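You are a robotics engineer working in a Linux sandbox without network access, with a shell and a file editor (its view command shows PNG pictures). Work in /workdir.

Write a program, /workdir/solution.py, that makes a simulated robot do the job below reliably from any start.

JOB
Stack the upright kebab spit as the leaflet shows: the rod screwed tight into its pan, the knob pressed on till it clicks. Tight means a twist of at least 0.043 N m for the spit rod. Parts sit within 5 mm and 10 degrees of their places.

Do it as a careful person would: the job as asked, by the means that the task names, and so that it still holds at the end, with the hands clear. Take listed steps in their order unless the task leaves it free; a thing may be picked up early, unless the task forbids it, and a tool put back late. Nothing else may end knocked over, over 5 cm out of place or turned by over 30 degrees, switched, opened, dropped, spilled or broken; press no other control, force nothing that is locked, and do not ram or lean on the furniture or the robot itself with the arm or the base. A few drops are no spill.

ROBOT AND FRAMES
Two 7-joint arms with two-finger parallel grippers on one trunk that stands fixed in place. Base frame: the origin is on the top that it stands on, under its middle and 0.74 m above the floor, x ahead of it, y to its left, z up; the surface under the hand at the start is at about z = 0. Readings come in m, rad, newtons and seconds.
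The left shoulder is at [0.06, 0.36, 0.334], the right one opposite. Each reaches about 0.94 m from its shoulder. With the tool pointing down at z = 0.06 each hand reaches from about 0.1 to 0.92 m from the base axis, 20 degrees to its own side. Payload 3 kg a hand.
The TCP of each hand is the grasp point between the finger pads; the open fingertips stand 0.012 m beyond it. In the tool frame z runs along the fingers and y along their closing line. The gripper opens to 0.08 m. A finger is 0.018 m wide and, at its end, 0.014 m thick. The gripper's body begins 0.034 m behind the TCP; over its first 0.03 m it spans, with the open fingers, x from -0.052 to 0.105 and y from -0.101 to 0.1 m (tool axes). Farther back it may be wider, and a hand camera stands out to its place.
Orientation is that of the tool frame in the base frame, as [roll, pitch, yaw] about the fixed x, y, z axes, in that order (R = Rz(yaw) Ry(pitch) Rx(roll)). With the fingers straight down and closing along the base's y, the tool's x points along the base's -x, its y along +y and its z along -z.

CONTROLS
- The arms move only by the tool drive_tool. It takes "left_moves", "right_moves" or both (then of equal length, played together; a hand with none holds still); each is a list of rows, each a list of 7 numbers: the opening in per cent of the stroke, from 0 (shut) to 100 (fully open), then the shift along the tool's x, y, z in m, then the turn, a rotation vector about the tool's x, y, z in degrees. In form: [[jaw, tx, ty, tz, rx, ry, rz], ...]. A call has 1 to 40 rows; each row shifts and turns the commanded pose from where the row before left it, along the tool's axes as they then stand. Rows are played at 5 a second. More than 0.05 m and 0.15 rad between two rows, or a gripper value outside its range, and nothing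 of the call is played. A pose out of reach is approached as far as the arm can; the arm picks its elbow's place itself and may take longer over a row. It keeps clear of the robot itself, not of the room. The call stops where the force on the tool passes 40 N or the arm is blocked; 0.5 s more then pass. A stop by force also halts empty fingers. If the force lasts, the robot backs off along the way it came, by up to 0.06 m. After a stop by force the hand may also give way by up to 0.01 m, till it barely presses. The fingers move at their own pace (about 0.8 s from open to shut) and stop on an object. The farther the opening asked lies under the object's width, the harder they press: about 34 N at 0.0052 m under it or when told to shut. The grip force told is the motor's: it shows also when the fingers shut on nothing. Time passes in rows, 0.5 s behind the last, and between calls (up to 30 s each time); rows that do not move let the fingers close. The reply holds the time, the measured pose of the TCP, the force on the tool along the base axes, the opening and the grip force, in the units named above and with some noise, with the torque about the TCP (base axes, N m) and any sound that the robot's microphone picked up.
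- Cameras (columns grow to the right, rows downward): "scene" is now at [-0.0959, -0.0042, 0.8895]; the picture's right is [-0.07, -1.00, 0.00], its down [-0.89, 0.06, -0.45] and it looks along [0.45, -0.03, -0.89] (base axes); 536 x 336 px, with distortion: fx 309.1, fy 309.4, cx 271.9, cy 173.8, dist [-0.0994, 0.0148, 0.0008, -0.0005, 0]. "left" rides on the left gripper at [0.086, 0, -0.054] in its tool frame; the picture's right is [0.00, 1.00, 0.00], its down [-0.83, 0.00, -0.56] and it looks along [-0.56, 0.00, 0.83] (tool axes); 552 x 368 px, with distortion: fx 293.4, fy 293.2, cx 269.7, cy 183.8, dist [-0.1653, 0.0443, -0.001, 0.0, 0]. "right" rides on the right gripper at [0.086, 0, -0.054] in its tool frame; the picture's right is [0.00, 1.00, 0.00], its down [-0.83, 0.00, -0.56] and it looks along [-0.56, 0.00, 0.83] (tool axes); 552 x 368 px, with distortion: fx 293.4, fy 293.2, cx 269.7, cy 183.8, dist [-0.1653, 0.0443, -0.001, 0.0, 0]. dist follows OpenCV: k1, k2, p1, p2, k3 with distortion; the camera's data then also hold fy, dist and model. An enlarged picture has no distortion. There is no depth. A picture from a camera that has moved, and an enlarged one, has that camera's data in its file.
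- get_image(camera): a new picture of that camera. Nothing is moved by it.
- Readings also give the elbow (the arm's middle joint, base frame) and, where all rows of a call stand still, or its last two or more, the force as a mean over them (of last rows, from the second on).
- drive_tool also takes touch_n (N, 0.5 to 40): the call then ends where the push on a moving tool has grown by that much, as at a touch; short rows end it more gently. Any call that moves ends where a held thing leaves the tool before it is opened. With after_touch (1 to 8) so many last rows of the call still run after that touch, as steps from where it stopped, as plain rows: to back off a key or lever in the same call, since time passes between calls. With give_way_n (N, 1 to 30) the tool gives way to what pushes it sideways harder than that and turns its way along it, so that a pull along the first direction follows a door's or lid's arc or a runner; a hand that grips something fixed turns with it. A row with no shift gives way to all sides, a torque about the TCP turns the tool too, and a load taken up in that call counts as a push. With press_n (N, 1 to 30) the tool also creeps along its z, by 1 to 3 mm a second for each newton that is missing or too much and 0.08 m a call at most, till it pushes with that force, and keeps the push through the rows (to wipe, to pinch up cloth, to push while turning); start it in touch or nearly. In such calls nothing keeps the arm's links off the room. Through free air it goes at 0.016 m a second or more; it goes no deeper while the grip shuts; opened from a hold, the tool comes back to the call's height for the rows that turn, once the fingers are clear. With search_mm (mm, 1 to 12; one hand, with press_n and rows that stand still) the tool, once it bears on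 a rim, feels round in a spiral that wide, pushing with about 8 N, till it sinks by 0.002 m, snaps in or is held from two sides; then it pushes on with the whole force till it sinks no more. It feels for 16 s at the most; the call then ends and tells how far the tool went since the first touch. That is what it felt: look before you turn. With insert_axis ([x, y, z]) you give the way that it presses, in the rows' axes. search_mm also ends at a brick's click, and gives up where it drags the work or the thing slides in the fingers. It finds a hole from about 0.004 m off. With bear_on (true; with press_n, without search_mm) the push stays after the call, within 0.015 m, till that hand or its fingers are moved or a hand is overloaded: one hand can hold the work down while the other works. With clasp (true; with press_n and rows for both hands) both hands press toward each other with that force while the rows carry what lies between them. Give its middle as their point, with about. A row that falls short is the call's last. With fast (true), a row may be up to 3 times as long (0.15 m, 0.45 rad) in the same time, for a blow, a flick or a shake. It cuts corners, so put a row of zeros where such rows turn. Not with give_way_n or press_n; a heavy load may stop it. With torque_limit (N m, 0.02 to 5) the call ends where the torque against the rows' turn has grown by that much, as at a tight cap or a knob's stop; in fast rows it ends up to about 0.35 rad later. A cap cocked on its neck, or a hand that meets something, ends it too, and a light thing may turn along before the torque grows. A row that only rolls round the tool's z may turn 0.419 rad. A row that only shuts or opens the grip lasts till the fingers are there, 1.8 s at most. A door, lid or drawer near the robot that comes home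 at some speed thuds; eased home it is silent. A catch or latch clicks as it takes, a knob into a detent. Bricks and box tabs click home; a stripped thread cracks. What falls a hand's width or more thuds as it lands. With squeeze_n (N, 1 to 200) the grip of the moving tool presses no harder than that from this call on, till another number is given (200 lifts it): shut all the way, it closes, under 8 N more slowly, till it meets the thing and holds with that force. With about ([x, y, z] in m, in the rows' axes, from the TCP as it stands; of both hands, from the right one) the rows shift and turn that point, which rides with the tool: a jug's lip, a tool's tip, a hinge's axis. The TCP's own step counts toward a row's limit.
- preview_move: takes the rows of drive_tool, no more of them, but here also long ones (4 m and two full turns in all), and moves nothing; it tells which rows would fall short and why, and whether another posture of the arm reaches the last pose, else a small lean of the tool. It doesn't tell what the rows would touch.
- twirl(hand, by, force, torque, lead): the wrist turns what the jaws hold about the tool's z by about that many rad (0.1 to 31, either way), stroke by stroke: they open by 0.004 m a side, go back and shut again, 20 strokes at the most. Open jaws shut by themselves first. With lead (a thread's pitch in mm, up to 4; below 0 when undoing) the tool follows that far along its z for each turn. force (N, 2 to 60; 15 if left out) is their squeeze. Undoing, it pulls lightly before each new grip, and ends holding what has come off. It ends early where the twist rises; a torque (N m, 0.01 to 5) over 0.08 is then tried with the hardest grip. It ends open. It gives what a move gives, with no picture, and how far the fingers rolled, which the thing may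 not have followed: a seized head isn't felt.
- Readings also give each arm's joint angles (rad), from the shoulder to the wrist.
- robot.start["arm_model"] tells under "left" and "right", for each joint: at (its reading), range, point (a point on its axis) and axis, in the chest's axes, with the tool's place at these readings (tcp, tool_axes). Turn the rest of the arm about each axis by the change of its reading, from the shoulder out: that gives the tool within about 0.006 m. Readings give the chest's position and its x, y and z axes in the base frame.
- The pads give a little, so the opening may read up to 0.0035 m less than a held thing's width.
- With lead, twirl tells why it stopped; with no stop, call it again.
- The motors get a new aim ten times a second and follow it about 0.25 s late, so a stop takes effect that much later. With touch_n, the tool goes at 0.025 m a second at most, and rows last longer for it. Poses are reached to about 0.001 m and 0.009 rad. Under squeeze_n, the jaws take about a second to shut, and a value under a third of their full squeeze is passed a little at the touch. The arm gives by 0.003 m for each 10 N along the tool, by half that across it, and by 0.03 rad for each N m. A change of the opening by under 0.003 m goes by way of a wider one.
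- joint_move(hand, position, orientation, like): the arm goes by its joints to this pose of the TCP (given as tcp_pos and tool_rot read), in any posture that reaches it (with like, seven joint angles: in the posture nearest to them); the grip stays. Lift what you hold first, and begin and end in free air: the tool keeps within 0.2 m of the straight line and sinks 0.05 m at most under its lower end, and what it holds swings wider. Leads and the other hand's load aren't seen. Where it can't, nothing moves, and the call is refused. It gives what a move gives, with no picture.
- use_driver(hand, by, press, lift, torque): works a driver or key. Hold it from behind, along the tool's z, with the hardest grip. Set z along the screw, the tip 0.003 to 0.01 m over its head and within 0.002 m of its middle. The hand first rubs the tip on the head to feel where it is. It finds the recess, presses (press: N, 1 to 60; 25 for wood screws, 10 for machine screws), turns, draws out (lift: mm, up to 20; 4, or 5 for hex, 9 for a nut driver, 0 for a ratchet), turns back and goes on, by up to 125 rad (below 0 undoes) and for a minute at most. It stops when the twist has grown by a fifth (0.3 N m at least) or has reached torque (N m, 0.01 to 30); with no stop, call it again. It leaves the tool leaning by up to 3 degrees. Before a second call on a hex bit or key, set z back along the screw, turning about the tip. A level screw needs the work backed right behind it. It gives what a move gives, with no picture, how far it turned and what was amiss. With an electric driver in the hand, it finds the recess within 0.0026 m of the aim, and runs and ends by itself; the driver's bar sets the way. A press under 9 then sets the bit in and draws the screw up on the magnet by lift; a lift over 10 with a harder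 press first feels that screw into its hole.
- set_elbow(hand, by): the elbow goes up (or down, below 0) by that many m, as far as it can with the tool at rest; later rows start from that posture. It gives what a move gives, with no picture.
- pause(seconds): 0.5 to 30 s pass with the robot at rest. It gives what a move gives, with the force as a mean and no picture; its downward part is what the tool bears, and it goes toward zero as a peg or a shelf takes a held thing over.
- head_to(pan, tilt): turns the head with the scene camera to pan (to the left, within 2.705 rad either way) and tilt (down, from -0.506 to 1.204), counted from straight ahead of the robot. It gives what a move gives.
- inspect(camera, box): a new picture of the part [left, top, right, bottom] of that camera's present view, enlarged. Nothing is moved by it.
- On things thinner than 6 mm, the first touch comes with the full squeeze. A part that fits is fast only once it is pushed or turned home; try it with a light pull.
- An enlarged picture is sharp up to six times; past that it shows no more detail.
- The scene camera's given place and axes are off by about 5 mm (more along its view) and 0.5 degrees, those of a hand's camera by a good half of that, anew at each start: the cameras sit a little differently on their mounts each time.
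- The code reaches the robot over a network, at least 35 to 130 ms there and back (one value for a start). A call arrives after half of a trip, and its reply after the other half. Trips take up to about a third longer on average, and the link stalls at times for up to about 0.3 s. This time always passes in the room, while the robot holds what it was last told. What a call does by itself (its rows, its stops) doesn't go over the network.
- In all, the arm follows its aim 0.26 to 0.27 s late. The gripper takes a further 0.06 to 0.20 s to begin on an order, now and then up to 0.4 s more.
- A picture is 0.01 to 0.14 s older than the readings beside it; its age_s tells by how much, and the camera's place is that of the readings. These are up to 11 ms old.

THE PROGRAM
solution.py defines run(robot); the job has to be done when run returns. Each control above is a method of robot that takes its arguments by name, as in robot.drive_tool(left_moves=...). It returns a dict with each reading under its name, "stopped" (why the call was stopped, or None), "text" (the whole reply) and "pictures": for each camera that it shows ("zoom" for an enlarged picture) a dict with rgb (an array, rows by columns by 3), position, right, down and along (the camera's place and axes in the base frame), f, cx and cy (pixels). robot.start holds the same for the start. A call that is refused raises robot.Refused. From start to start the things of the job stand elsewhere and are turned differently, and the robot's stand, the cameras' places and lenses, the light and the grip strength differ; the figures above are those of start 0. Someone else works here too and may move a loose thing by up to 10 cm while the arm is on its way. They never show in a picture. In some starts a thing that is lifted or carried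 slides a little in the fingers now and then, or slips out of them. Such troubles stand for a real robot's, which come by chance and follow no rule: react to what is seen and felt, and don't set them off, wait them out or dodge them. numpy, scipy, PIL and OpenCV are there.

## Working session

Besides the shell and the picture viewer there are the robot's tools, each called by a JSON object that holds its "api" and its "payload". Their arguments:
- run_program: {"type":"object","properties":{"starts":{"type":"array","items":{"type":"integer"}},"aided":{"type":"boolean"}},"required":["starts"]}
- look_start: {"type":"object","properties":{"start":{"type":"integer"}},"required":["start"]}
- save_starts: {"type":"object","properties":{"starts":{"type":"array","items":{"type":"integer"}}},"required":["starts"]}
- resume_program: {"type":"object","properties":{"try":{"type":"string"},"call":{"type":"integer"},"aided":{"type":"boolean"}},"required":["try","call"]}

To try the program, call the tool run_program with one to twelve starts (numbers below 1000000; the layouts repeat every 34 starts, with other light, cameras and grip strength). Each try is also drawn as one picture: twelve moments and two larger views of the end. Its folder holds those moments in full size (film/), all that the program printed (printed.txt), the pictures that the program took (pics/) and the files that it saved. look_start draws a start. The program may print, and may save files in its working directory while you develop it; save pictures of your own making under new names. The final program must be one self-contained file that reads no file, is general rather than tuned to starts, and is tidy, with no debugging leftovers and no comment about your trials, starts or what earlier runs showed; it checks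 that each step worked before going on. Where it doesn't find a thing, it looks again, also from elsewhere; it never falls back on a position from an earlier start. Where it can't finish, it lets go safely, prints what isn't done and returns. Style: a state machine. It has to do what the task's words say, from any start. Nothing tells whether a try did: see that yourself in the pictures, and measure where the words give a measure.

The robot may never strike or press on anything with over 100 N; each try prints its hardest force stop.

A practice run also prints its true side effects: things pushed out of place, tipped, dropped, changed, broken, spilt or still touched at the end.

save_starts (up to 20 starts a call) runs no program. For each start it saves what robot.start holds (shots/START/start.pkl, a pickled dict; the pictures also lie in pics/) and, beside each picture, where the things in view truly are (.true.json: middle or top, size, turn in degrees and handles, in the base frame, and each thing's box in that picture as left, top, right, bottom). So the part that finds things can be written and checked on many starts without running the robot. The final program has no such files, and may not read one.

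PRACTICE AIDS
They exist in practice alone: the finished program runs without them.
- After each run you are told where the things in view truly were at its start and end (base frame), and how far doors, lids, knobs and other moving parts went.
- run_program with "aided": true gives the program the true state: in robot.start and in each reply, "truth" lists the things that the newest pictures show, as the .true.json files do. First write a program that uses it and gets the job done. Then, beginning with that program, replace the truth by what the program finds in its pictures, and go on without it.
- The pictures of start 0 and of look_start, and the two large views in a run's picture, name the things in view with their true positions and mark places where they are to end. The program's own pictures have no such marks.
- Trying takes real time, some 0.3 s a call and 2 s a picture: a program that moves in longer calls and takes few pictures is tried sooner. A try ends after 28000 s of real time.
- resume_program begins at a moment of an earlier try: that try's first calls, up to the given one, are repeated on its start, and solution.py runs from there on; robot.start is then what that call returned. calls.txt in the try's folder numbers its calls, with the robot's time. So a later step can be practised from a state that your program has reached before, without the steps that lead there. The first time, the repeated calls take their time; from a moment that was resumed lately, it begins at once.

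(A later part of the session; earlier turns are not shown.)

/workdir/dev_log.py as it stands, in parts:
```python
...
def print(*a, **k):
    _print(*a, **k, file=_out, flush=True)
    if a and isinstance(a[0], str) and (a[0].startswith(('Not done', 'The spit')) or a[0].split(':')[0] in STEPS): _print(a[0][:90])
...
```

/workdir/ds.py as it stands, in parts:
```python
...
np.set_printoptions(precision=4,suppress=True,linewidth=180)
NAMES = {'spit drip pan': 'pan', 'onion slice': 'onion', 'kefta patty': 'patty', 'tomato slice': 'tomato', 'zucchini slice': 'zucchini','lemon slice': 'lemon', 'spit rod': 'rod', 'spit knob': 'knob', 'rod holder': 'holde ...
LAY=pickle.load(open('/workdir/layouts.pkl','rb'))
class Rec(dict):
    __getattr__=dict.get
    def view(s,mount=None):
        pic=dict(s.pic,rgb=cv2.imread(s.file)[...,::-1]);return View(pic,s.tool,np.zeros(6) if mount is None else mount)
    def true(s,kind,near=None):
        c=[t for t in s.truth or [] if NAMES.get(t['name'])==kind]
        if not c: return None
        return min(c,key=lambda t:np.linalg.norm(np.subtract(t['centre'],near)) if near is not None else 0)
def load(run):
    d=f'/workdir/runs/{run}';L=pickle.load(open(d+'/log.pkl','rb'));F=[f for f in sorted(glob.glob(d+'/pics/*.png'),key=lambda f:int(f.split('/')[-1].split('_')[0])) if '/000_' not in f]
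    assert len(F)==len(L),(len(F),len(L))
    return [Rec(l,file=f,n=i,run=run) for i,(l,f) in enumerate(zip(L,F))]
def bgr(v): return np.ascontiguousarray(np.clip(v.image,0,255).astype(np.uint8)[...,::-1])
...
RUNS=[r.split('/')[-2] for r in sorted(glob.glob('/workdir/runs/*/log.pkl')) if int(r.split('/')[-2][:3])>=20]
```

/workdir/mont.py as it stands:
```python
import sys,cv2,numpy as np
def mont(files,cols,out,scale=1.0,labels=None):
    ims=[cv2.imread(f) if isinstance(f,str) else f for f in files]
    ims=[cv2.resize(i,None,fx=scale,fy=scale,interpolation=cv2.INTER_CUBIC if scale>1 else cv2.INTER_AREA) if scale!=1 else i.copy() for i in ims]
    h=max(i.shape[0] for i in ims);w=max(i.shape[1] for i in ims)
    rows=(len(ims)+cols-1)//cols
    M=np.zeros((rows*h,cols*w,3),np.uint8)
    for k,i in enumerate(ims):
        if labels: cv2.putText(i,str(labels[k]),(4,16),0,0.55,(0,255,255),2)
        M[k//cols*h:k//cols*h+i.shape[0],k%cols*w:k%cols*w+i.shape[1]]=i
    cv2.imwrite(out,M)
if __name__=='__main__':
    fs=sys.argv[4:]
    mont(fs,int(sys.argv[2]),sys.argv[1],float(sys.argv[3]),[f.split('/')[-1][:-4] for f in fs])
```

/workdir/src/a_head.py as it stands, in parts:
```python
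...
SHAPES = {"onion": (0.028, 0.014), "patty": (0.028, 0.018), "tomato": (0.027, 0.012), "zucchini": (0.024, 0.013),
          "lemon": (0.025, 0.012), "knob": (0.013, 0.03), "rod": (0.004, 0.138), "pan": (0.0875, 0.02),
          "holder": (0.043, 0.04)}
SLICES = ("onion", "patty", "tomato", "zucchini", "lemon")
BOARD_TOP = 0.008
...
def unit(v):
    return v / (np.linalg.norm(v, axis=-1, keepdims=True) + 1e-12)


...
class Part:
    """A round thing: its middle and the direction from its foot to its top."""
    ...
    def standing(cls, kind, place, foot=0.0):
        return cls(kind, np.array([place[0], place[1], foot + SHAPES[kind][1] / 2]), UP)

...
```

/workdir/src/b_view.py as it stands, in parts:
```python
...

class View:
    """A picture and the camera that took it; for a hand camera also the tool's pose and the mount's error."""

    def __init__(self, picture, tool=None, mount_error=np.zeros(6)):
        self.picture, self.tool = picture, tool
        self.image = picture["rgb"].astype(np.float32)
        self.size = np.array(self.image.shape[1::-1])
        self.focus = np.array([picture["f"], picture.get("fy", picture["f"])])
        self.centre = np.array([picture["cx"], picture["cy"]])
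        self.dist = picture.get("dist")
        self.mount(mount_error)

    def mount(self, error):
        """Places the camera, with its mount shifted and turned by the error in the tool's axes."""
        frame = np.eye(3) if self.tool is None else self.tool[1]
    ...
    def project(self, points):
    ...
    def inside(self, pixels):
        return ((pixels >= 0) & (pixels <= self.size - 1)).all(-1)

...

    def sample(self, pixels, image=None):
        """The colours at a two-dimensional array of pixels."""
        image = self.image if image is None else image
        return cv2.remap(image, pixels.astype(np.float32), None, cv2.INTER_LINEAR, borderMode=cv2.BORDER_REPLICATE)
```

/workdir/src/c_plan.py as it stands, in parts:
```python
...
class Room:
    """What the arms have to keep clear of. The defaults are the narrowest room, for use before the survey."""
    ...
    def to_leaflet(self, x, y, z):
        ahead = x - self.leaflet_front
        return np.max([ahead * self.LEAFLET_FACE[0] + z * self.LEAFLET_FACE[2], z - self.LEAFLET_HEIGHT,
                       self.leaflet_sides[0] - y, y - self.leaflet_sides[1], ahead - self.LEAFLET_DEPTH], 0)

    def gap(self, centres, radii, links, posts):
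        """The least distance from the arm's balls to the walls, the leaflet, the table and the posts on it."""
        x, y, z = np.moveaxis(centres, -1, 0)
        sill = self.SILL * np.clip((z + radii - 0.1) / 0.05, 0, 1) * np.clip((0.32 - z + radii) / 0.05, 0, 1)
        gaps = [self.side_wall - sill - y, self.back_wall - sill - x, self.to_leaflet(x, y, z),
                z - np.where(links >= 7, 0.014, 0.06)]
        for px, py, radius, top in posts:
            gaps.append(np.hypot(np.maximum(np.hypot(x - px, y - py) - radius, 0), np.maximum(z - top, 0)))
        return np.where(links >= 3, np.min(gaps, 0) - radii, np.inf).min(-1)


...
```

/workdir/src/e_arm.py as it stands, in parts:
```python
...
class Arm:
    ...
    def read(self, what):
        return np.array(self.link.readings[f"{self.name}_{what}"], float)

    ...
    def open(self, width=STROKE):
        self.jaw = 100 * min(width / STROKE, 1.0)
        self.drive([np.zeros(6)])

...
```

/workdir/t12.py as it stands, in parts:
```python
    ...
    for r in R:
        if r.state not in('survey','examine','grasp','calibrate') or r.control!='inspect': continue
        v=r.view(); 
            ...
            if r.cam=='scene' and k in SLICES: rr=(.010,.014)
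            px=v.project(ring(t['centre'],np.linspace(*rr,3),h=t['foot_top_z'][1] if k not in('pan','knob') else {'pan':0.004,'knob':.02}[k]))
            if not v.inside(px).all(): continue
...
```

View /workdir/tmp/a.png

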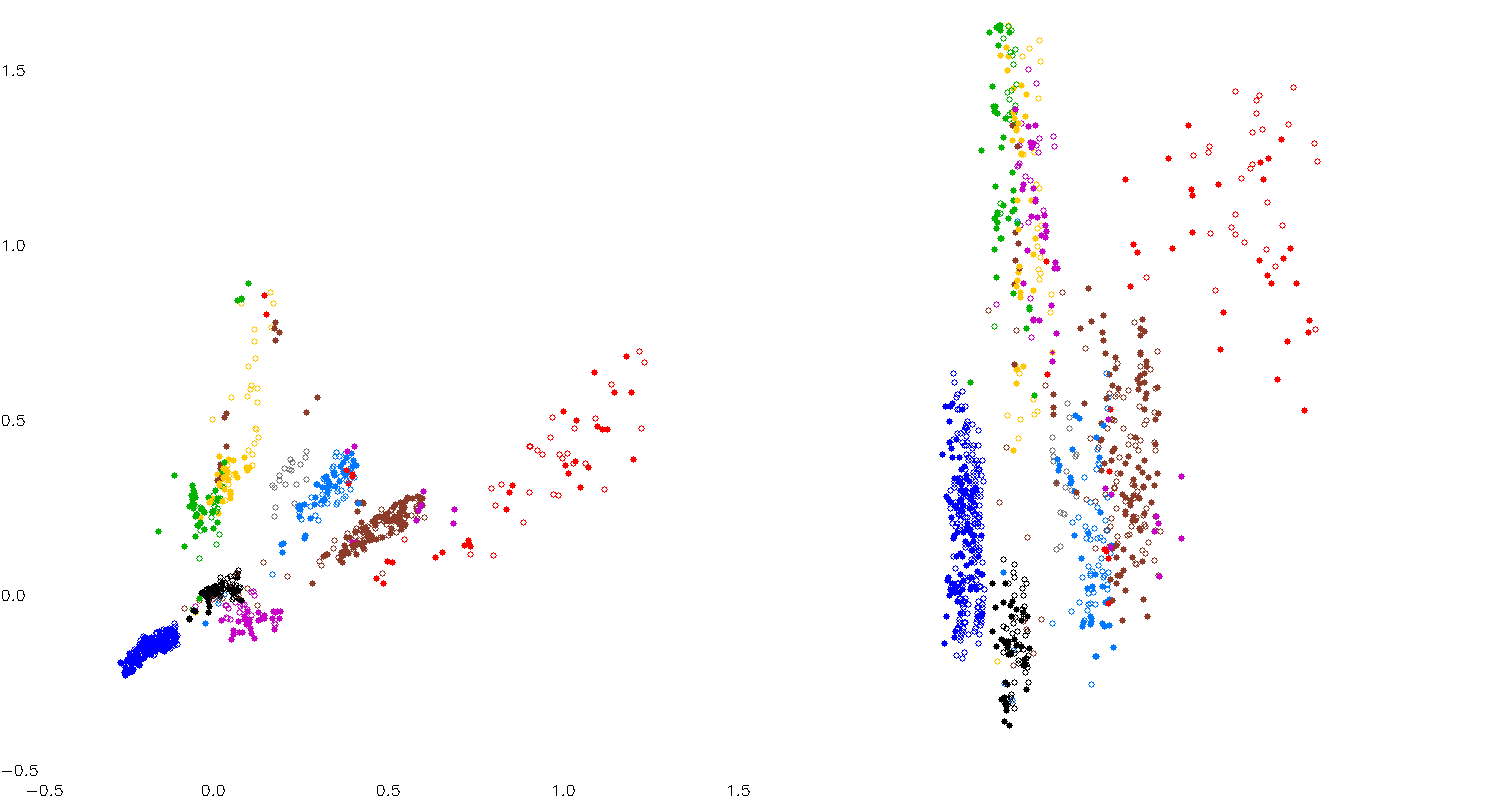

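```bash
cd /workdir && cat > t13.py <<'E'
exec(open('ds.py').read())
def chroma(im):
    l=np.log(im+5); return l[...,:2]-l[...,1:]
def cast_of(im):
    c=chroma(im); return np.median(c[(np.linalg.norm(c,axis=-1)<0.2)&(im.min(-1)>110)&(im.max(-1)<250)&(c[...,0]>-0.08)],0)
def ring(p,r,h,n=24):
    a=np.linspace(0,2*np.pi,n,endpoint=False); return np.stack([p[0]+np.outer(r,np.cos(a)),p[1]+np.outer(r,np.sin(a)),np.full((len(r),n),h)],-1)
P={}
for run in RUNS:
    R=load(run)
    if not R: continue
    casts={c:cast_of(cv2.imread(f'runs/{run}/pics/000_{c}.png')[...,::-1].astype(np.float32)) for c in ('scene','left','right')}
    print(run,{c:v.round(2).tolist() for c,v in casts.items()})
    for r in R:
        if r.state not in('survey','examine','grasp','calibrate') or r.control!='inspect' or (r.state=='survey' and r.step>0): continue
        v=r.view(); C=chroma(cv2.GaussianBlur(v.image,(0,0),1))-casts[r.cam]
        for t in r.truth or []:
            k=NAMES.get(t['name'],t['name'])
            if k=='rod' or (k not in SHAPES and k!='meat board'): continue
            if k!='pan' and t['centre'][2]>.025: continue
            if k in SLICES+('knob',) and r.cam!='scene' and (k!=r.kind or np.linalg.norm(t['centre']-r.part[0])>.01): continue
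            rr={'pan':(.035,.06),'holder':(.01,.018),'knob':(0.0,.006),'meat board':(0,.02)}.get(k) or (.009,SHAPES[k][0]-.005)
            px=v.project(ring(t['centre'],np.linspace(*rr,6),{'pan':0.004,'knob':.018}.get(k,t['foot_top_z'][1]-.003*(k in SLICES))))
            if not v.inside(px).all(): continue
            P.setdefault(k,[]).append(v.sample(px,C.astype(np.float32)).reshape(-1,2))
        b=C.reshape(-1,2)[::997]; P.setdefault('table',[]).append(b[b.sum(1)<-.15])
im=np.full((900,1300,3),255,np.uint8)
col={'pan':(0,0,0),'onion':(200,0,200),'patty':(40,60,140),'tomato':(0,0,255),'zucchini':(0,180,0),'lemon':(0,200,255),'knob':(255,160,0),'holder':(120,120,120),'table':(255,0,0),'meat board':(160,160,255)}
rng=np.random.default_rng(0)
for k,a in P.items():
    a=np.concatenate(a); h=np.degrees(np.arctan2(a[:,1],a[:,0])); s=np.hypot(*a.T)
    print(k,len(a),np.percentile(h,[5,15,50,85,95]).round(),np.percentile(s,[5,15,50,85,95]).round(2))
    for i in rng.choice(len(a),2500): cv2.circle(im,(int(650+h[i]*3.6),int(880-s[i]*500)),1,col[k],-1)
for x in range(-180,180,20): cv2.putText(im,f'{x}',(int(650+x*3.6),895),0,.5,(0,0,0))
for x in np.arange(0,1.8,.2): cv2.putText(im,f'{x:.1f}',(0,int(880-x*500)),0,.5,(0,0,0))
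cv2.imwrite('tmp/a.png',im)
E
python3 t13.py
```

```text
020_start0 {'scene': [-0.0, -0.019999999552965164], 'left': [0.019999999552965164, 0.05000000074505806], 'right': [0.05000000074505806, 0.07000000029802322]}
020_start1 {'scene': [0.019999999552965164, -0.009999999776482582], 'left': [0.07000000029802322, 0.03999999910593033], 'right': [0.05999999865889549, 0.05999999865889549]}
020_start2 {'scene': [0.05999999865889549, 0.029999999329447746], 'left': [0.07999999821186066, 0.07999999821186066], 'right': [0.07999999821186066, 0.05000000074505806]}
020_start3 {'scene': [0.03999999910593033, 0.019999999552965164], 'left': [0.07999999821186066, 0.07999999821186066], 'right': [0.07999999821186066, 0.05999999865889549]}
020_start5 {'scene': [-0.009999999776482582, -0.019999999552965164], 'left': [-0.009999999776482582, -0.009999999776482582], 'right': [0.03999999910593033, 0.05999999865889549]}
020_start7 {'scene': [0.0, 0.009999999776482582], 'left': [0.05000000074505806, 0.07000000029802322], 'right': [0.029999999329447746, 0.05999999865889549]}
021_start42 {'scene': [-0.029999999329447746, -0.029999999329447746], 'left': [-0.009999999776482582, 0.009999999776482582], 'right': [0.019999999552965164, 0.05000000074505806]}
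021_start43 {'scene': [0.05000000074505806, 0.009999999776482582], 'left': [0.03999999910593033, 0.029999999329447746], 'right': [0.019999999552965164, 0.009999999776482582]}
021_start44 {'scene': [-0.009999999776482582, -0.019999999552965164], 'left': [-0.009999999776482582, 0.009999999776482582], 'right': [0.05000000074505806, 0.07000000029802322]}
021_start45 {'scene': [0.03999999910593033, 0.009999999776482582], 'left': [0.05000000074505806, 0.07000000029802322], 'right': [0.09000000357627869, 0.09000000357627869]}
021_start46 {'scene': [-0.009999999776482582, -0.05000000074505806], 'left': [0.03999999910593033, 0.009999999776482582], 'right': [-0.019999999552965164, -0.009999999776482582]}
021_start47 {'scene': [0.009999999776482582, 0.019999999552965164], 'left': [0.0, 0.05999999865889549], 'right': [0.05000000074505806, 0.10000000149011612]}
021_start49 {'scene': [0.009999999776482582, 0.0], 'left': [0.03999999910593033, 0.05999999865889549], 'right': [0.07000000029802322, 0.07000000029802322]}
021_start50 {'scene': [0.009999999776482582, 0.009999999776482582], 'left': [0.019999999552965164, 0.05000000074505806], 'right': [-0.029999999329447746, 0.05000000074505806]}
021_start51 {'scene': [0.03999999910593033, 0.029999999329447746], 'left': [0.029999999329447746, 0.029999999329447746], 'right': [0.07000000029802322, 0.07999999821186066]}
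021_start52 {'scene': [-0.05000000074505806, -0.05999999865889549], 'left': [0.009999999776482582, 0.0], 'right': [-0.009999999776482582, -0.009999999776482582]}
patty 17712 [ 5. 15. 22. 26. 28.] [0.23 0.37 0.51 0.6  0.65]
table 34806 [-142. -140. -136. -132. -129.] [0.18 0.2  0.24 0.28 0.3 ]
knob 7344 [29. 34. 40. 44. 45.] [0.27 0.32 0.43 0.53 0.55]
pan 11088 [-103.  -83.  -17.   39.   55.] [0.01 0.02 0.03 0.05 0.06]
onion 6624 [-63. -49. -28. -21. -17.] [0.08 0.1  0.14 0.23 0.38]
zucchini 7344 [ 82.  87.  93. 104. 117.] [0.09 0.14 0.22 0.33 0.47]
lemon 6192 [76. 78. 80. 84. 91.] [0.12 0.17 0.34 0.74 0.94]
tomato 6768 [ 5. 10. 17. 27. 35.] [0.5  0.68 1.05 1.26 1.44]
holder 2736 [48. 51. 55. 57. 58.] [0.24 0.27 0.35 0.39 0.41]
meat board 2016 [-101.    0.    4.    6.    7.] [0.02 0.07 0.66 0.82 0.88]
```

View /workdir/tmp/a.png

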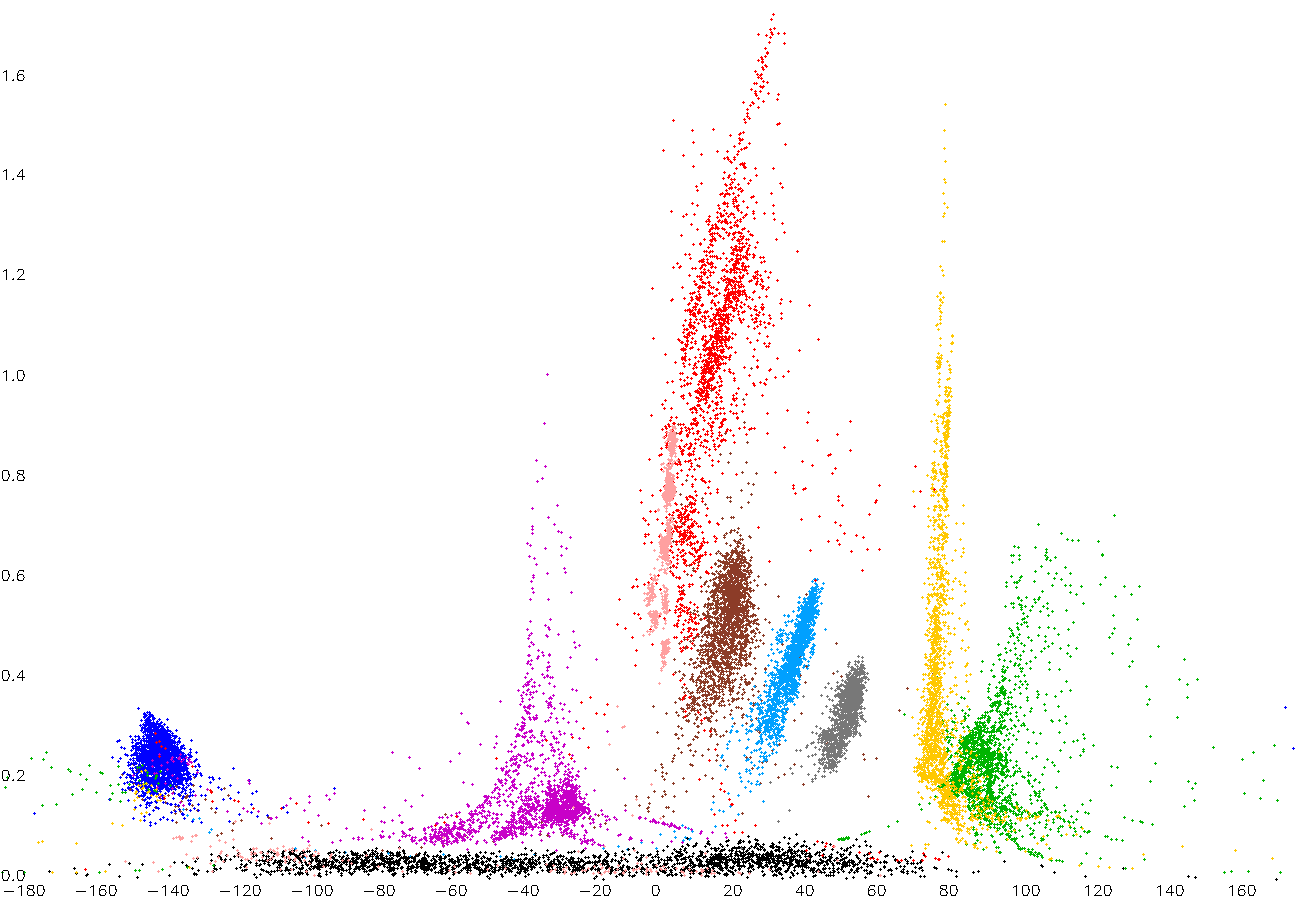

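```bash
cd /workdir && python3 - <<'E'
s=open('src/b_view.py').read()
s=s.replace('''class View:
    """A picture and the camera that took it; for a hand camera also the tool's pose and the mount's error."""

    def __init__(self, picture, tool=None, mount_error=np.zeros(6)):
        self.picture, self.tool = picture, tool
        self.image = picture["rgb"].astype(np.float32)
''','''# The range of hue (degrees) and of saturation that each kind of surface shows, in log colour ratios.
PAINTS = {"onion": (-75, -12, 0.07, 1.2), "patty": (9, 30, 0.22, 0.72), "tomato": (5, 40, 0.68, 3.0),
          "zucchini": (85, 160, 0.1, 2.0), "lemon": (70, 85, 0.13, 3.0), "knob": (28, 47, 0.2, 0.7),
          "holder": (46, 64, 0.16, 0.6), "table": (-165, -115, 0.1, 0.6)}


def within(value, low, high, softness):
    return np.clip(np.minimum(value - low, high - value) / softness + 0.5, 0, 1)


def chroma(colours):
    logs = np.log(colours + 5)
    return logs[..., :2] - logs[..., 1:]


def colour_cast(picture):
    """The chroma of a picture's white and light grey surfaces."""
    colours = picture["rgb"].reshape(-1, 3).astype(np.float32)
    tints = chroma(colours)
    white = ((np.linalg.norm(tints, axis=1) < 0.2) & (tints[:, 0] > -0.08)
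             & (colours.min(1) > np.median(colours)) & (colours.max(1) < 250))
    return np.median(tints[white], 0) if white.any() else np.zeros(2)


class View:
    """A picture and the camera that took it; for a hand camera also the tool's pose and the mount's error."""

    def __init__(self, picture, cast=(0, 0), tool=None, mount_error=np.zeros(6)):
        self.picture, self.cast, self.tool = picture, cast, tool
        self.image = cv2.GaussianBlur(picture["rgb"].astype(np.float32), (0, 0), 0.7)
''')
a=s.index('    def sample(self')
s=s[:a]+'''    def sample(self, pixels):
        """The colours at a two-dimensional array of pixels."""
        return cv2.remap(self.image, pixels.astype(np.float32), None, cv2.INTER_LINEAR, borderMode=cv2.BORDER_REPLICATE)

    def paint(self, kind, colours):
        """How well colours of this picture suit that kind of surface, from 0 to 1."""
        red, green = np.moveaxis(chroma(colours) - self.cast, -1, 0)
        saturation = np.hypot(red, green)
        if kind in ("pan", "paper"):
            return within(saturation, -1, 0.1, 0.04) * (within(colours.max(-1), -99, 95, 20) if kind == "pan" else 1)
        hue_low, hue_high, low, high = PAINTS[kind]
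        return within(np.degrees(np.arctan2(green, red)), hue_low, hue_high, 4) * within(saturation, low, high, 0.05)
'''
open('src/b_view.py','w').write(s)

s=open('src/c_plan.py').read()
s=s.replace('''    def gap(self, centres, radii, links, posts):''','''    def hides(self, eye, points):
        """Which points lie in or behind the leaflet or a wall."""
        rays = points + np.linspace(0, 0.3, 7)[:, None, None, None] * unit(eye - points)
        return ((self.to_leaflet(*np.moveaxis(rays, -1, 0)).min(0) < 0.004)
                | (points[..., 0] > self.back_wall) | (points[..., 1] > self.side_wall))

    def gap(self, centres, radii, links, posts):''')
open('src/c_plan.py','w').write(s)

open('src/d_see.py','w').write('''

# ---------------------------------------------------------------- finding things

CELL = 0.002
WORK_AREA = np.array([[0.0, -0.54], [0.7, 0.64]])
LEAFLET_WIDTH = 0.42


def tile_boxes(view):
    """Boxes of a third of the picture's width that together cover the working area."""
    corners = view.project(np.array([[x, y, 0.0] for x in (0.0, 0.3, 0.68) for y in (-0.5, 0.0, 0.58)]))
    low, high = np.maximum(corners.min(0), 0), np.minimum(corners.max(0), view.size)
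    size = view.size // 3
    starts = [np.linspace(a, b - s, math.ceil((b - a - 6) / (s - 6))).astype(int) for a, b, s in zip(low, high, size)]
    return [[int(u), int(v), int(u + size[0]), int(v + size[1])] for u in starts[0] for v in starts[1]]


class Map:
    """A level piece of the room as some views show it, seen from above."""

    def __init__(self, views, low, high, height, room=None):
        xs, ys = (np.arange(a, b, CELL) for a, b in zip(low, high))
        self.points = np.stack(np.meshgrid(xs, ys, [height], indexing="ij"), -1)[:, :, 0]
        self.view = views[0]
        colours, count = 0, 0
        for view in views:
            pixels = view.project(self.points)
            colours, count = colours + view.sample(pixels) * view.inside(pixels)[..., None], count + view.inside(pixels)
        self.colours = colours / np.maximum(count, 1)[..., None]
        self.seen = count > 0
        if room:
            self.seen &= ~room.hides(self.view.position, self.points)

    def paint(self, kind):
        return (self.view.paint(kind, self.colours) * self.seen).astype(np.float32)

    def blobs(self, kind, least=0.3):
        """(score, x, y) of the places where that kind's colour fills a disc of its size and no more, the best first."""
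        radius = SHAPES[kind][0]
        reach = math.ceil((radius + 0.022) / CELL)
        distance = CELL * np.hypot(*np.mgrid[-reach:reach + 1, -reach:reach + 1])
        disc = (distance < radius - 0.001) & (distance > 0.007 * (kind in SLICES) - 1e-6)
        ring = (distance > radius + 0.01) & (distance < radius + 0.022)
        score = cv2.filter2D(self.paint(kind), -1, disc / disc.sum() - 2 * ring / ring.sum(), borderType=cv2.BORDER_CONSTANT)
        found = []
        while score.max() > least:
            best = np.unravel_index(score.argmax(), score.shape)
            found.append((float(score[best]), *self.points[best][:2]))
            score[np.linalg.norm(self.points - self.points[best], axis=-1) < 1.6 * radius] = 0
        return found


def read_room(view):
    """The walls, where the table's colour ends, and the leaflet, a band of paper with table before and beside it."""
    plan = Map([view], (0.2, -0.6), (0.9, 0.9), 0.0)
    xs, ys = plan.points[:, 0, 0], plan.points[0, :, 1]
    table = cv2.blur(plan.paint("table"), (3, 3))
    side_wall = ys[np.flatnonzero(table.mean(0) > 0.2)[-1]]
    back_wall = xs[np.flatnonzero(table.mean(1) > 0.1)[-1]]
    ahead, aside = CELL * np.mgrid[-25:26, -125:126]
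    sheet = (ahead >= 0) & (np.abs(aside) < LEAFLET_WIDTH / 2)
    before = (ahead < 0) & (ahead > -0.015) & (np.abs(aside) < LEAFLET_WIDTH / 2)
    beside = (ahead >= 0) & (ahead < 0.02) & (np.abs(aside) > LEAFLET_WIDTH / 2) & (np.abs(aside) < 0.23)
    pattern = 2 * sheet / sheet.sum() - before / before.sum() - beside / beside.sum()
    score = cv2.filter2D(plan.paint("paper") - table, -1, pattern)
    score[(xs < 0.4) | (xs > back_wall - 0.12)] = -9
    front, middle, _ = plan.points[np.unravel_index(score.argmax(), score.shape)]
    return Room(side_wall - 0.008, back_wall - 0.008, front - 0.008,
                (middle - LEAFLET_WIDTH / 2 - 0.008, middle + LEAFLET_WIDTH / 2 + 0.008))


def find_things(views, room, kinds, area=WORK_AREA):
    """The things of those kinds that the views show, the clearest first, each with its score."""
    plan = Map(views, *area, 0.014, room)
    things = []
    for score, x, y, kind in sorted(((*blob, kind) for kind in kinds for blob in plan.blobs(kind)), reverse=True):
        part = Part.standing(kind, (x, y), BOARD_TOP / 2 * (kind in SLICES))
        if all(np.linalg.norm((part.centre - other.centre)[:2]) > 0.7 * (part.radius + other.radius) for _, other in things):
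            things.append((score, part))
    return things
''')
s=open('ds.py').read()
s=s.replace("return View(pic,s.tool,np.zeros(6) if mount is None else mount)","return View(pic,cast(s.run,s.cam),s.tool,np.zeros(6) if mount is None else mount)")
s=s.replace("class Rec(dict):","import functools\n@functools.cache\ndef cast(run,cam): return colour_cast(dict(rgb=cv2.imread(f'/workdir/runs/{run}/pics/000_{cam}.png')[...,::-1]))\ndef layout(run): return LAY.get(int(run.split('start')[1])%34)\nclass Rec(dict):")
open('ds.py','w').write(s)
s=open('src/a_head.py').read()
s=s.replace('"holder": (0.043, 0.04)','"holder": (0.036, 0.04)').replace('\n\n\n\n\n','\n\n\n')
open('src/a_head.py','w').write(s)
E
cat > t14.py <<'E'
exec(open('ds.py').read())
for run in RUNS:
    R=load(run)
    if not R: continue
    S=list(itertools.takewhile(lambda r:r.state=='survey',R))
    t0=time.time();room=read_room(S[0].view()); T=find_things([r.view() for r in S[1:]],room,list(SHAPES.keys()-{'rod'}))
    L=layout(run); lf=[t for t in L if t['name']=='leaflet'][0]['centre']
    out=f"{run[9:]} wall {room.side_wall-lf[1]:.3f} back {room.back_wall:.3f} lf {room.leaflet_front-lf[0]+.0965:+.3f} {np.mean(room.leaflet_sides)-lf[1]:+.3f} |"
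    used=set()
    for t in L:
        k=NAMES.get(t['name'])
        if k in(None,'rod'): continue
        c=[(np.linalg.norm((p.centre-t['centre'])[:2]),i) for i,(s,p) in enumerate(T) if p.kind==k]
        if c and min(c)[0]<.03: used.add(min(c)[1]); out+=f" {k[:3]} {T[min(c)[1]][0]:.2f}/{min(c)[0]*1000:.0f}"
        else: out+=f" {k.upper()}-MISSED{t['centre']}"
    out+=' | extra '+' '.join(f"{p.kind} {s:.2f} {p.centre[:2].round(2)}" for i,(s,p) in enumerate(T) if i not in used)
    print(out)
print(time.time()-t0)
E
python3 t14.py
```

```text
0 wall 0.568 back 0.714 lf -0.022 +0.004 | pan 1.00/8 oni 1.00/22 pat 0.97/10 tom 0.97/11 pat 0.96/7 zuc 0.99/19 pat 0.98/12 lem 0.91/17 kno 0.99/7 hol 0.92/8 | extra knob 0.64 [ 0.28 -0.53] knob 0.60 [ 0.29 -0.48] knob 0.43 [ 0.5  -0.53] holder 0.42 [ 0.5  -0.48] knob 0.42 [ 0.55 -0.53] knob 0.35 [ 0.55 -0.49] tomato 0.35 [0.43 0.12]
1 wall 0.572 back 0.744 lf -0.002 +0.002 | pan 1.00/9 oni 1.00/8 pat 0.95/13 tom 1.00/6 pat 0.98/10 zuc 0.99/17 pat 0.96/6 lem 1.00/1 kno 0.98/8 hol 0.84/13 | extra knob 0.64 [ 0.31 -0.49] holder 0.45 [ 0.53 -0.5 ] knob 0.41 [ 0.38 -0.5 ] knob 0.33 [ 0.57 -0.52]
2 wall 0.574 back 0.742 lf -0.000 +0.004 | pan 1.00/9 oni 1.00/9 pat 0.96/14 tom 1.00/8 pat 0.97/9 zuc 1.00/9 pat 0.96/9 lem 1.00/6 kno 1.00/14 hol 0.82/14 | extra knob 0.56 [ 0.38 -0.39] knob 0.55 [ 0.38 -0.44] knob 0.54 [ 0.31 -0.49] knob 0.53 [ 0.31 -0.44] knob 0.51 [ 0.38 -0.5 ] knob 0.42 [ 0.58 -0.53] knob 0.42 [ 0.53 -0.53] knob 0.42 [ 0.53 -0.39] knob 0.40 [ 0.31 -0.38] knob 0.32 [ 0.57 -0.4 ]
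3 wall 0.578 back 0.720 lf -0.018 +0.000 | pan 1.00/6 oni 1.00/5 pat 0.96/5 tom 1.00/6 pat 0.93/10 zuc 1.00/5 pat 0.99/7 lem 1.00/14 kno 0.98/7 hol 0.95/5 | extra knob 0.64 [ 0.37 -0.5 ] knob 0.61 [ 0.37 -0.45] knob 0.61 [ 0.29 -0.49] knob 0.59 [ 0.3  -0.44] tomato 0.43 [0.47 0.19] holder 0.39 [ 0.51 -0.43] knob 0.30 [ 0.55 -0.45]
5 wall 0.547 back 0.690 lf -0.001 +0.001 | pan 1.00/7 oni 1.00/4 pat 0.97/4 tom 1.00/6 pat 0.99/9 zuc 0.99/14 pat 0.97/6 lem 1.00/2 kno 0.99/9 hol 0.89/10 | extra knob 0.51 [ 0.47 -0.44] knob 0.47 [ 0.47 -0.53] knob 0.44 [ 0.52 -0.44] tomato 0.43 [0.21 0.26] knob 0.42 [ 0.34 -0.49] knob 0.39 [ 0.34 -0.44] knob 0.36 [ 0.3  -0.42] knob 0.35 [ 0.3  -0.49] knob 0.35 [ 0.52 -0.53] knob 0.32 [ 0.26 -0.44]
7 wall 0.600 back 0.726 lf -0.013 -0.004 | pan 1.00/6 oni 1.00/9 pat 0.94/5 tom 0.72/7 pat 0.98/5 zuc 0.99/10 pat 0.98/7 lem 0.92/9 kno 0.95/6 hol 0.94/5 | extra knob 0.64 [ 0.37 -0.5 ] knob 0.57 [ 0.51 -0.52] knob 0.57 [ 0.29 -0.49] knob 0.45 [ 0.56 -0.52] knob 0.33 [ 0.55 -0.5 ] knob 0.32 [ 0.51 -0.5 ]
42 wall 0.535 back 0.708 lf -0.025 +0.007 | pan 1.00/14 oni 1.00/18 pat 0.99/14 tom 0.56/19 pat 0.99/13 zuc 0.95/27 pat 0.98/17 lem 1.00/23 kno 1.00/18 hol 0.94/12 | extra knob 0.81 [ 0.28 -0.53] knob 0.75 [ 0.28 -0.48] knob 0.59 [ 0.35 -0.53] knob 0.57 [ 0.36 -0.48] holder 0.43 [ 0.5  -0.47] knob 0.40 [ 0.54 -0.53] knob 0.31 [ 0.54 -0.49]
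43 wall 0.578 back 0.736 lf -0.010 +0.004 | pan 1.00/7 oni 1.00/8 pat 1.00/13 TOMATO-MISSED[0.455, -0.031, 0.014] zuc 1.00/8 pat 0.99/11 lem 0.96/11 kno 1.00/9 hol 0.81/17 | extra knob 0.60 [ 0.29 -0.33] knob 0.49 [ 0.29 -0.38] knob 0.48 [ 0.29 -0.28] knob 0.46 [ 0.37 -0.34] knob 0.45 [ 0.29 -0.44] patty 0.43 [ 0.45 -0.03] holder 0.36 [ 0.29 -0.53] holder 0.36 [ 0.41 -0.53] knob 0.36 [ 0.51 -0.28] knob 0.33 [ 0.38 -0.45] knob 0.32 [ 0.56 -0.47] knob 0.31 [ 0.56 -0.29] tomato 0.31 [0.26 0.35] knob 0.31 [ 0.37 -0.28]
44 wall 0.562 back 0.730 lf -0.010 -0.004 | pan 1.00/8 oni 0.94/7 pat 0.92/12 tom 0.99/8 pat 0.97/6 zuc 0.97/10 pat 0.95/12 LEMON-MISSED[0.166, 0.065, 0.006] kno 1.00/11 hol 0.93/8 | extra zucchini 0.91 [0.17 0.06] knob 0.59 [ 0.29 -0.49] knob 0.48 [ 0.52 -0.5 ] knob 0.45 [ 0.57 -0.51] knob 0.42 [ 0.52 -0.52]
45 wall 0.571 back 0.724 lf -0.013 +0.001 | pan 0.96/8 oni 0.96/2 pat 0.97/9 tom 1.00/2 pat 0.96/4 zuc 1.00/4 pat 0.96/7 lem 1.00/4 kno 0.95/3 hol 0.80/6 | extra knob 0.57 [ 0.3  -0.49] knob 0.42 [ 0.3  -0.38] knob 0.41 [ 0.52 -0.53] knob 0.41 [ 0.38 -0.39] knob 0.40 [ 0.37 -0.44] knob 0.40 [ 0.57 -0.53] holder 0.38 [ 0.52 -0.38] knob 0.37 [ 0.37 -0.5 ] knob 0.36 [ 0.56 -0.39] knob 0.34 [ 0.29 -0.43] knob 0.33 [ 0.29 -0.54]
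46 wall 0.534 back 0.724 lf -0.012 +0.000 | pan 1.00/2 oni 0.94/6 pat 0.93/2 tom 0.99/6 pat 0.97/4 zuc 0.93/13 pat 0.97/3 lem 1.00/7 kno 0.97/1 hol 0.89/4 | extra knob 0.60 [ 0.36 -0.49] knob 0.58 [ 0.29 -0.49] knob 0.58 [ 0.36 -0.44] knob 0.46 [ 0.29 -0.53] knob 0.42 [ 0.51 -0.39] knob 0.40 [ 0.51 -0.53] knob 0.40 [ 0.55 -0.39] knob 0.40 [ 0.56 -0.53] knob 0.39 [ 0.35 -0.53] knob 0.38 [ 0.37 -0.39]
47 wall 0.574 back 0.734 lf -0.012 +0.002 | pan 1.00/8 oni 0.98/6 pat 0.95/1 tom 1.00/8 pat 0.99/5 zuc 0.97/6 pat 0.94/10 lem 0.93/7 kno 1.00/4 hol 0.87/6 | extra knob 0.53 [ 0.52 -0.52] knob 0.49 [ 0.37 -0.5 ] knob 0.44 [ 0.56 -0.51]
49 wall 0.560 back 0.738 lf +0.002 -0.004 | pan 1.00/12 oni 0.95/8 pat 0.97/11 tom 0.95/7 pat 0.96/16 zuc 1.00/8 pat 0.88/16 lem 0.76/5 kno 1.00/8 hol 0.90/15 | extra knob 0.67 [ 0.31 -0.5 ] knob 0.64 [ 0.31 -0.39] knob 0.63 [ 0.38 -0.5 ] knob 0.62 [ 0.38 -0.45] knob 0.60 [ 0.38 -0.4 ] knob 0.60 [ 0.31 -0.45] knob 0.48 [ 0.52 -0.4 ] knob 0.42 [ 0.52 -0.53] knob 0.41 [ 0.57 -0.4 ] knob 0.39 [ 0.57 -0.53]
50 wall 0.556 back 0.730 lf -0.014 +0.002 | pan 1.00/7 oni 1.00/7 pat 0.98/13 tom 1.00/11 pat 0.96/11 zuc 0.92/5 pat 0.98/14 lem 1.00/7 kno 0.98/8 hol 0.94/6 | extra knob 0.73 [ 0.29 -0.44] knob 0.71 [ 0.29 -0.5 ] knob 0.55 [ 0.37 -0.45] knob 0.51 [ 0.37 -0.5 ] knob 0.41 [ 0.52 -0.53] holder 0.41 [ 0.52 -0.44] knob 0.32 [ 0.35 -0.44] knob 0.30 [ 0.56 -0.45]
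51 wall 0.564 back 0.716 lf -0.018 +0.002 | pan 1.00/9 oni 0.98/15 pat 0.99/9 tom 0.75/10 pat 0.92/10 zuc 1.00/6 pat 0.96/4 lem 0.77/16 kno 0.92/8 hol 0.92/5 | extra knob 0.68 [ 0.36 -0.49] knob 0.62 [ 0.29 -0.49] knob 0.53 [ 0.29 -0.53] knob 0.48 [ 0.51 -0.5 ] knob 0.47 [ 0.56 -0.53] knob 0.41 [ 0.51 -0.53] knob 0.41 [ 0.55 -0.5 ] tomato 0.33 [0.46 0.2 ] tomato 0.32 [0.46 0.15]
52 wall 0.564 back 0.732 lf -0.006 -0.002 | pan 1.00/6 oni 0.49/4 pat 0.99/8 tom 1.00/4 pat 0.98/4 zuc 0.44/2 pat 0.99/5 lem 1.00/8 kno 0.92/4 hol 0.91/8 | extra knob 0.70 [ 0.3  -0.49] knob 0.58 [ 0.37 -0.5 ] holder 0.47 [ 0.52 -0.5 ] knob 0.37 [ 0.29 -0.54] knob 0.36 [ 0.57 -0.53] knob 0.34 [ 0.56 -0.5 ]
1.1448523998260498
```

```bash
cd /workdir && cat > t15.py <<'E'
exec(open('ds.py').read())
rows=[]
for run in RUNS:
    R=load(run)
    if not R: continue
    S=list(itertools.takewhile(lambda r:r.state=='survey',R)); V=[r.view() for r in S[1:]]
    col=[]
    for k in ('onion','tomato','zucchini','lemon','patty','knob'):
        t=[t for t in layout(run) if NAMES.get(t['name'])==k][0]; c=np.array(t['centre'])
        v=min(V,key=lambda v:np.abs((v.project(c)-v.size/2)/v.size).max())
        col.append(cv2.resize(cv2.getRectSubPix(bgr(v),(90,90),tuple(v.project(c))),(110,110)))
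    im=np.vstack(col); cv2.putText(im,run[9:],(2,14),0,.5,(0,255,255),2); rows.append(im)
cv2.imwrite('tmp/a.png',np.hstack(rows))
E
python3 t15.py
```

```text
(no output)
```

View /workdir/tmp/a.png

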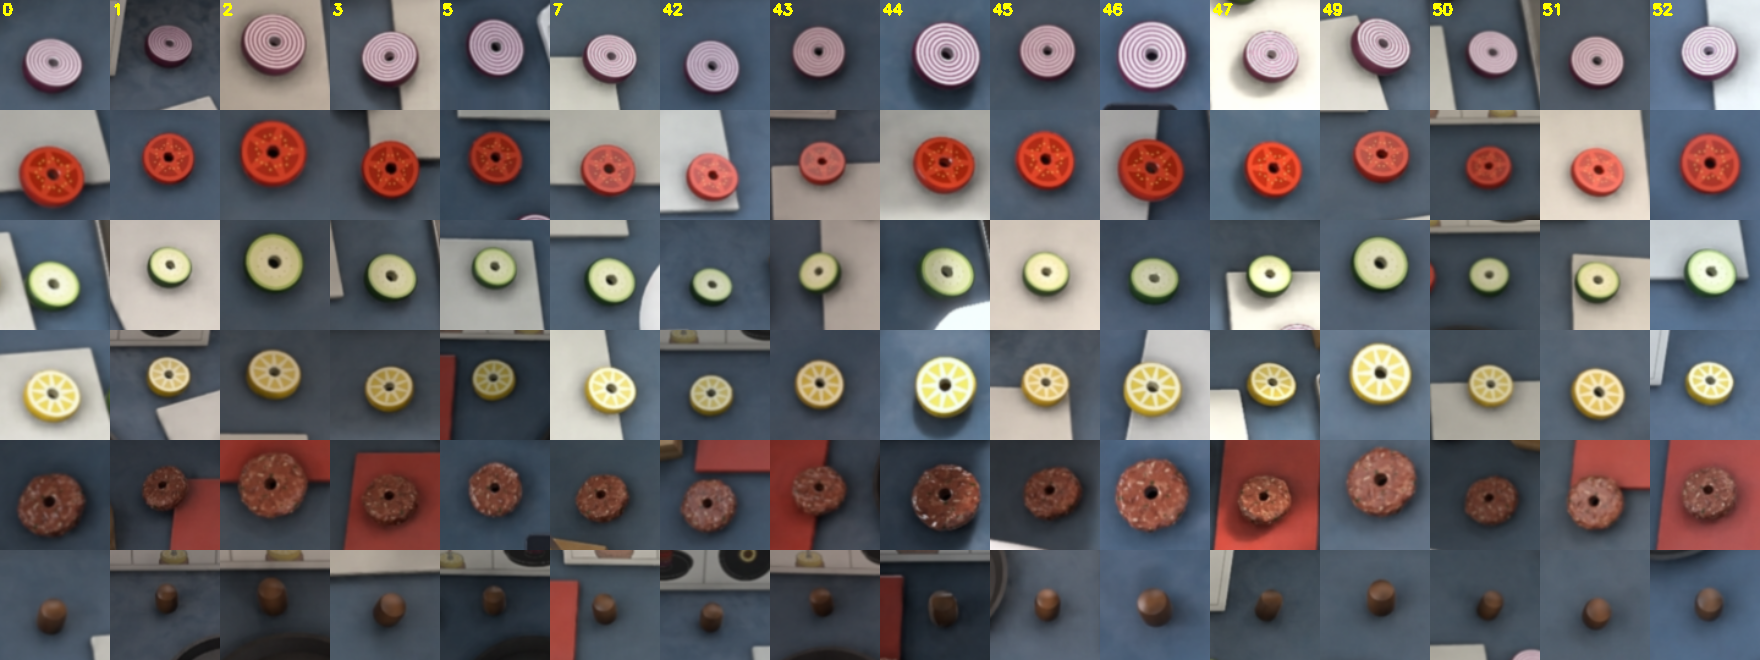

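```bash
cd /workdir && python3 - <<'E'
s=open('src/b_view.py').read()
a=s.index('PAINTS = {');b=s.index('def within')
s=s[:a]+'''PAINTS = {"onion": (-100, -10, 0.05, 2), "onion skin": (-60, -12, 0.28, 2),
          "tomato": (7, 40, 0.45, 3), "tomato skin": (10, 45, 0.8, 3),
          "zucchini": (78, 175, 0.07, 3), "zucchini skin": (108, 175, 0.25, 3),
          "lemon": (68, 97, 0.1, 3), "lemon skin": (68, 95, 0.6, 3),
          "patty": (9, 30, 0.22, 0.72), "knob": (28, 47, 0.2, 0.7), "holder": (46, 64, 0.16, 0.6),
          "table": (-165, -115, 0.1, 0.6)}


'''+s[b:]
open('src/b_view.py','w').write(s)
s=open('src/d_see.py').read()
a=s.index('    def blobs');b=s.index('def read_room')
s=s[:a]+'''    def share(self, kind, inner, outer):
        """For each place, how much of a ring round it has that kind's colour."""
        reach = math.ceil(outer / CELL)
        ring = within(CELL * np.hypot(*np.mgrid[-reach:reach + 1, -reach:reach + 1]), inner, outer, CELL)
        return cv2.filter2D(self.paint(kind), -1, ring / ring.sum(), borderType=cv2.BORDER_CONSTANT)

    def blobs(self, kind, least=0.4):
        """(score, x, y) of the places where that kind's colour fills a disc of its size and no more, the best first."""
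        radius = SHAPES[kind][0]
        score = self.share(kind, 0.007 if kind in SLICES else -1, radius - 0.001)
        score -= 2 * self.share(kind, radius + 0.01, radius + 0.022)
        if f"{kind} skin" in PAINTS:
            score *= 0.4 + 0.8 * np.minimum(self.share(f"{kind} skin", radius - 0.006, radius + 0.008) / 0.08, 1)
        found = []
        while score.max() > least:
            best = np.unravel_index(score.argmax(), score.shape)
            found.append((float(score[best]), *self.points[best][:2]))
            score[np.linalg.norm(self.points - self.points[best], axis=-1) < 1.6 * radius] = 0
        return found


'''+s[b:]
open('src/d_see.py','w').write(s)
s=open('t14.py').read()
s=s.replace("if i not in used)","if i not in used and (p.kind!='knob' or s>.7))").replace("/{min(c)[0]*1000:.0f}","")
open('t14.py','w').write(s)
E
python3 t14.py | cut -d'|' -f2-
```

```text
 pan 1.00 oni 1.20 pat 0.97 tom 1.16 pat 0.96 zuc 1.05 pat 0.98 lem 1.20 kno 0.99 hol 0.92 | extra holder 0.42 [ 0.5  -0.48]
 pan 1.00 oni 1.20 pat 0.96 tom 1.19 pat 0.98 zuc 1.18 pat 0.95 lem 1.20 kno 0.96 hol 0.84 | extra holder 0.45 [ 0.53 -0.5 ]
 pan 1.00 oni 1.20 pat 0.96 tom 1.19 pat 0.97 zuc 1.20 pat 0.96 lem 1.20 kno 0.98 hol 0.82 | extra 
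 pan 1.00 oni 1.20 pat 0.96 tom 1.19 pat 0.92 zuc 1.20 pat 0.99 lem 1.20 kno 0.97 hol 0.95 | extra 
 pan 1.00 oni 1.20 pat 0.97 tom 1.18 pat 0.98 zuc 1.12 pat 0.97 lem 1.20 kno 0.97 hol 0.90 | extra 
 pan 1.00 oni 1.20 pat 0.94 TOMATO-MISSED[0.257, -0.235, 0.014] pat 0.98 zuc 1.20 pat 0.98 lem 1.20 kno 0.93 hol 0.94 | extra patty 0.42 [ 0.25 -0.24]
 pan 1.00 oni 1.20 pat 0.99 TOMATO-MISSED[0.298, -0.325, 0.014] pat 0.99 zuc 1.20 pat 0.98 lem 1.20 kno 0.98 hol 0.94 | extra knob 0.80 [ 0.28 -0.53] knob 0.73 [ 0.28 -0.48] holder 0.43 [ 0.5  -0.47]
 pan 1.00 oni 1.15 pat 0.99 tom 0.54 zuc 1.15 pat 0.99 lem 1.17 kno 0.98 hol 0.82 | extra 
 pan 1.00 oni 1.20 pat 0.92 tom 1.19 pat 0.97 zuc 1.20 pat 0.95 lem 1.04 kno 0.98 hol 0.94 | extra holder 0.49 [ 0.52 -0.5 ]
 pan 0.96 oni 1.20 pat 0.97 tom 1.17 pat 0.96 zuc 0.87 pat 0.95 lem 1.20 kno 0.94 hol 0.81 | extra 
 pan 1.00 oni 1.17 pat 0.92 tom 1.19 pat 0.97 zuc 1.20 pat 0.97 lem 1.20 kno 0.95 hol 0.89 | extra 
 pan 1.00 oni 1.20 pat 0.95 tom 1.19 pat 0.99 zuc 1.16 pat 0.94 lem 1.20 kno 0.99 hol 0.88 | extra 
 pan 1.00 oni 1.19 pat 0.97 tom 1.18 pat 0.96 zuc 1.20 pat 0.88 lem 1.15 kno 0.99 hol 0.90 | extra 
 pan 1.00 oni 1.19 pat 0.98 tom 1.17 pat 0.95 zuc 1.20 pat 0.98 lem 1.20 kno 0.97 hol 0.94 | extra knob 0.72 [ 0.29 -0.44] holder 0.41 [ 0.52 -0.44]
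 pan 1.00 oni 1.20 pat 0.98 tom 0.89 pat 0.92 zuc 0.97 pat 0.96 lem 1.20 kno 0.90 hol 0.92 | extra 
 pan 1.00 oni 0.70 pat 0.99 tom 1.16 pat 0.98 zuc 0.87 pat 0.98 lem 1.20 kno 0.89 hol 0.91 | extra holder 0.47 [ 0.52 -0.49]
1.738034963607788
```

```bash
cd /workdir && cat > t16.py <<'E'
exec(open('ds.py').read())
for k in ('tomato','patty'):
  for run in RUNS:
    R=load(run)
    if not R: continue
    S=list(itertools.takewhile(lambda r:r.state=='survey',R)); V=[r.view() for r in S[1:]]
    room=read_room(S[0].view())
    t=[t for t in layout(run) if NAMES.get(t['name'])==k][0]; c=np.array(t['centre'])
    M=Map(V,c[:2]-.06,c[:2]+.06,.014); b=M.blobs(k,.1)[0]
    d=np.linalg.norm(M.points[...,:2]-b[1:],axis=-1); ch=chroma(M.colours)-V[0].cast
    h=np.degrees(np.arctan2(ch[...,1],ch[...,0]));s=np.hypot(ch[...,0],ch[...,1])
    m=(d>.008)&(d<.022); e=(d>.022)&(d<.034)&(s>np.percentile(s[(d>.022)&(d<.034)],88))
    print(k,run[9:],np.percentile(h[m],[10,50,90]).round(),np.percentile(s[m],[10,50,90]).round(2),np.median(M.colours[m],0).round(),'skin',np.median(h[e]).round(),np.median(s[e]).round(2))
E
python3 t16.py | awk 'NR<=16 || NR%3==0'
```

```text
tomato 0 [24. 29. 38.] [1.1  1.28 1.57] [185.  57.  29.] skin 19.0 1.26
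tomato 1 [15. 19. 24.] [0.93 1.05 1.16] [200.  70.  48.] skin 13.0 1.09
tomato 2 [20. 23. 31.] [1.07 1.21 1.35] [164.  49.  26.] skin 16.0 1.2
tomato 3 [22. 25. 31.] [1.06 1.23 1.41] [174.  53.  28.] skin 18.0 1.2
tomato 5 [19. 23. 29.] [1.06 1.21 1.39] [144.  45.  26.] skin 18.0 1.17
tomato 7 [ 6.  9. 14.] [0.63 0.7  0.73] [202.  99.  88.] skin 8.0 1.02
tomato 42 [ 6.  9. 13.] [0.62 0.68 0.74] [199. 103.  95.] skin 7.0 0.92
tomato 43 [ 7.  9. 12.] [0.47 0.52 0.58] [175.  96.  88.] skin 10.0 0.87
tomato 44 [26. 31. 35.] [1.17 1.38 1.69] [151.  43.  19.] skin 25.0 1.28
tomato 45 [22. 25. 32.] [1.06 1.22 1.39] [202.  62.  34.] skin 18.0 1.2
tomato 46 [24. 28. 36.] [1.12 1.3  1.59] [176.  54.  29.] skin 21.0 1.27
tomato 47 [24. 27. 33.] [1.07 1.26 1.48] [219.  68.  36.] skin 19.0 1.24
tomato 49 [11. 14. 19.] [0.69 0.76 0.81] [199.  93.  76.] skin 9.0 1.19
tomato 50 [12. 16. 20.] [0.86 0.92 1.01] [153.  60.  45.] skin 10.0 1.15
tomato 51 [ 8. 12. 16.] [0.64 0.7  0.74] [214. 102.  85.] skin 10.0 0.96
tomato 52 [11. 16. 24.] [0.89 1.02 1.15] [191.  74.  58.] skin 12.0 1.06
patty 1 [22. 24. 26.] [0.48 0.57 0.63] [88. 49. 38.] skin 18.0 0.7
patty 5 [22. 24. 27.] [0.47 0.58 0.63] [102.  58.  45.] skin 23.0 0.57
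patty 43 [19. 22. 25.] [0.41 0.51 0.6 ] [106.  60.  48.] skin 10.0 0.89
patty 46 [23. 25. 29.] [0.5  0.61 0.67] [156.  87.  70.] skin 24.0 0.59
patty 50 [20. 23. 26.] [0.43 0.51 0.57] [96. 57. 45.] skin 23.0 0.55
```

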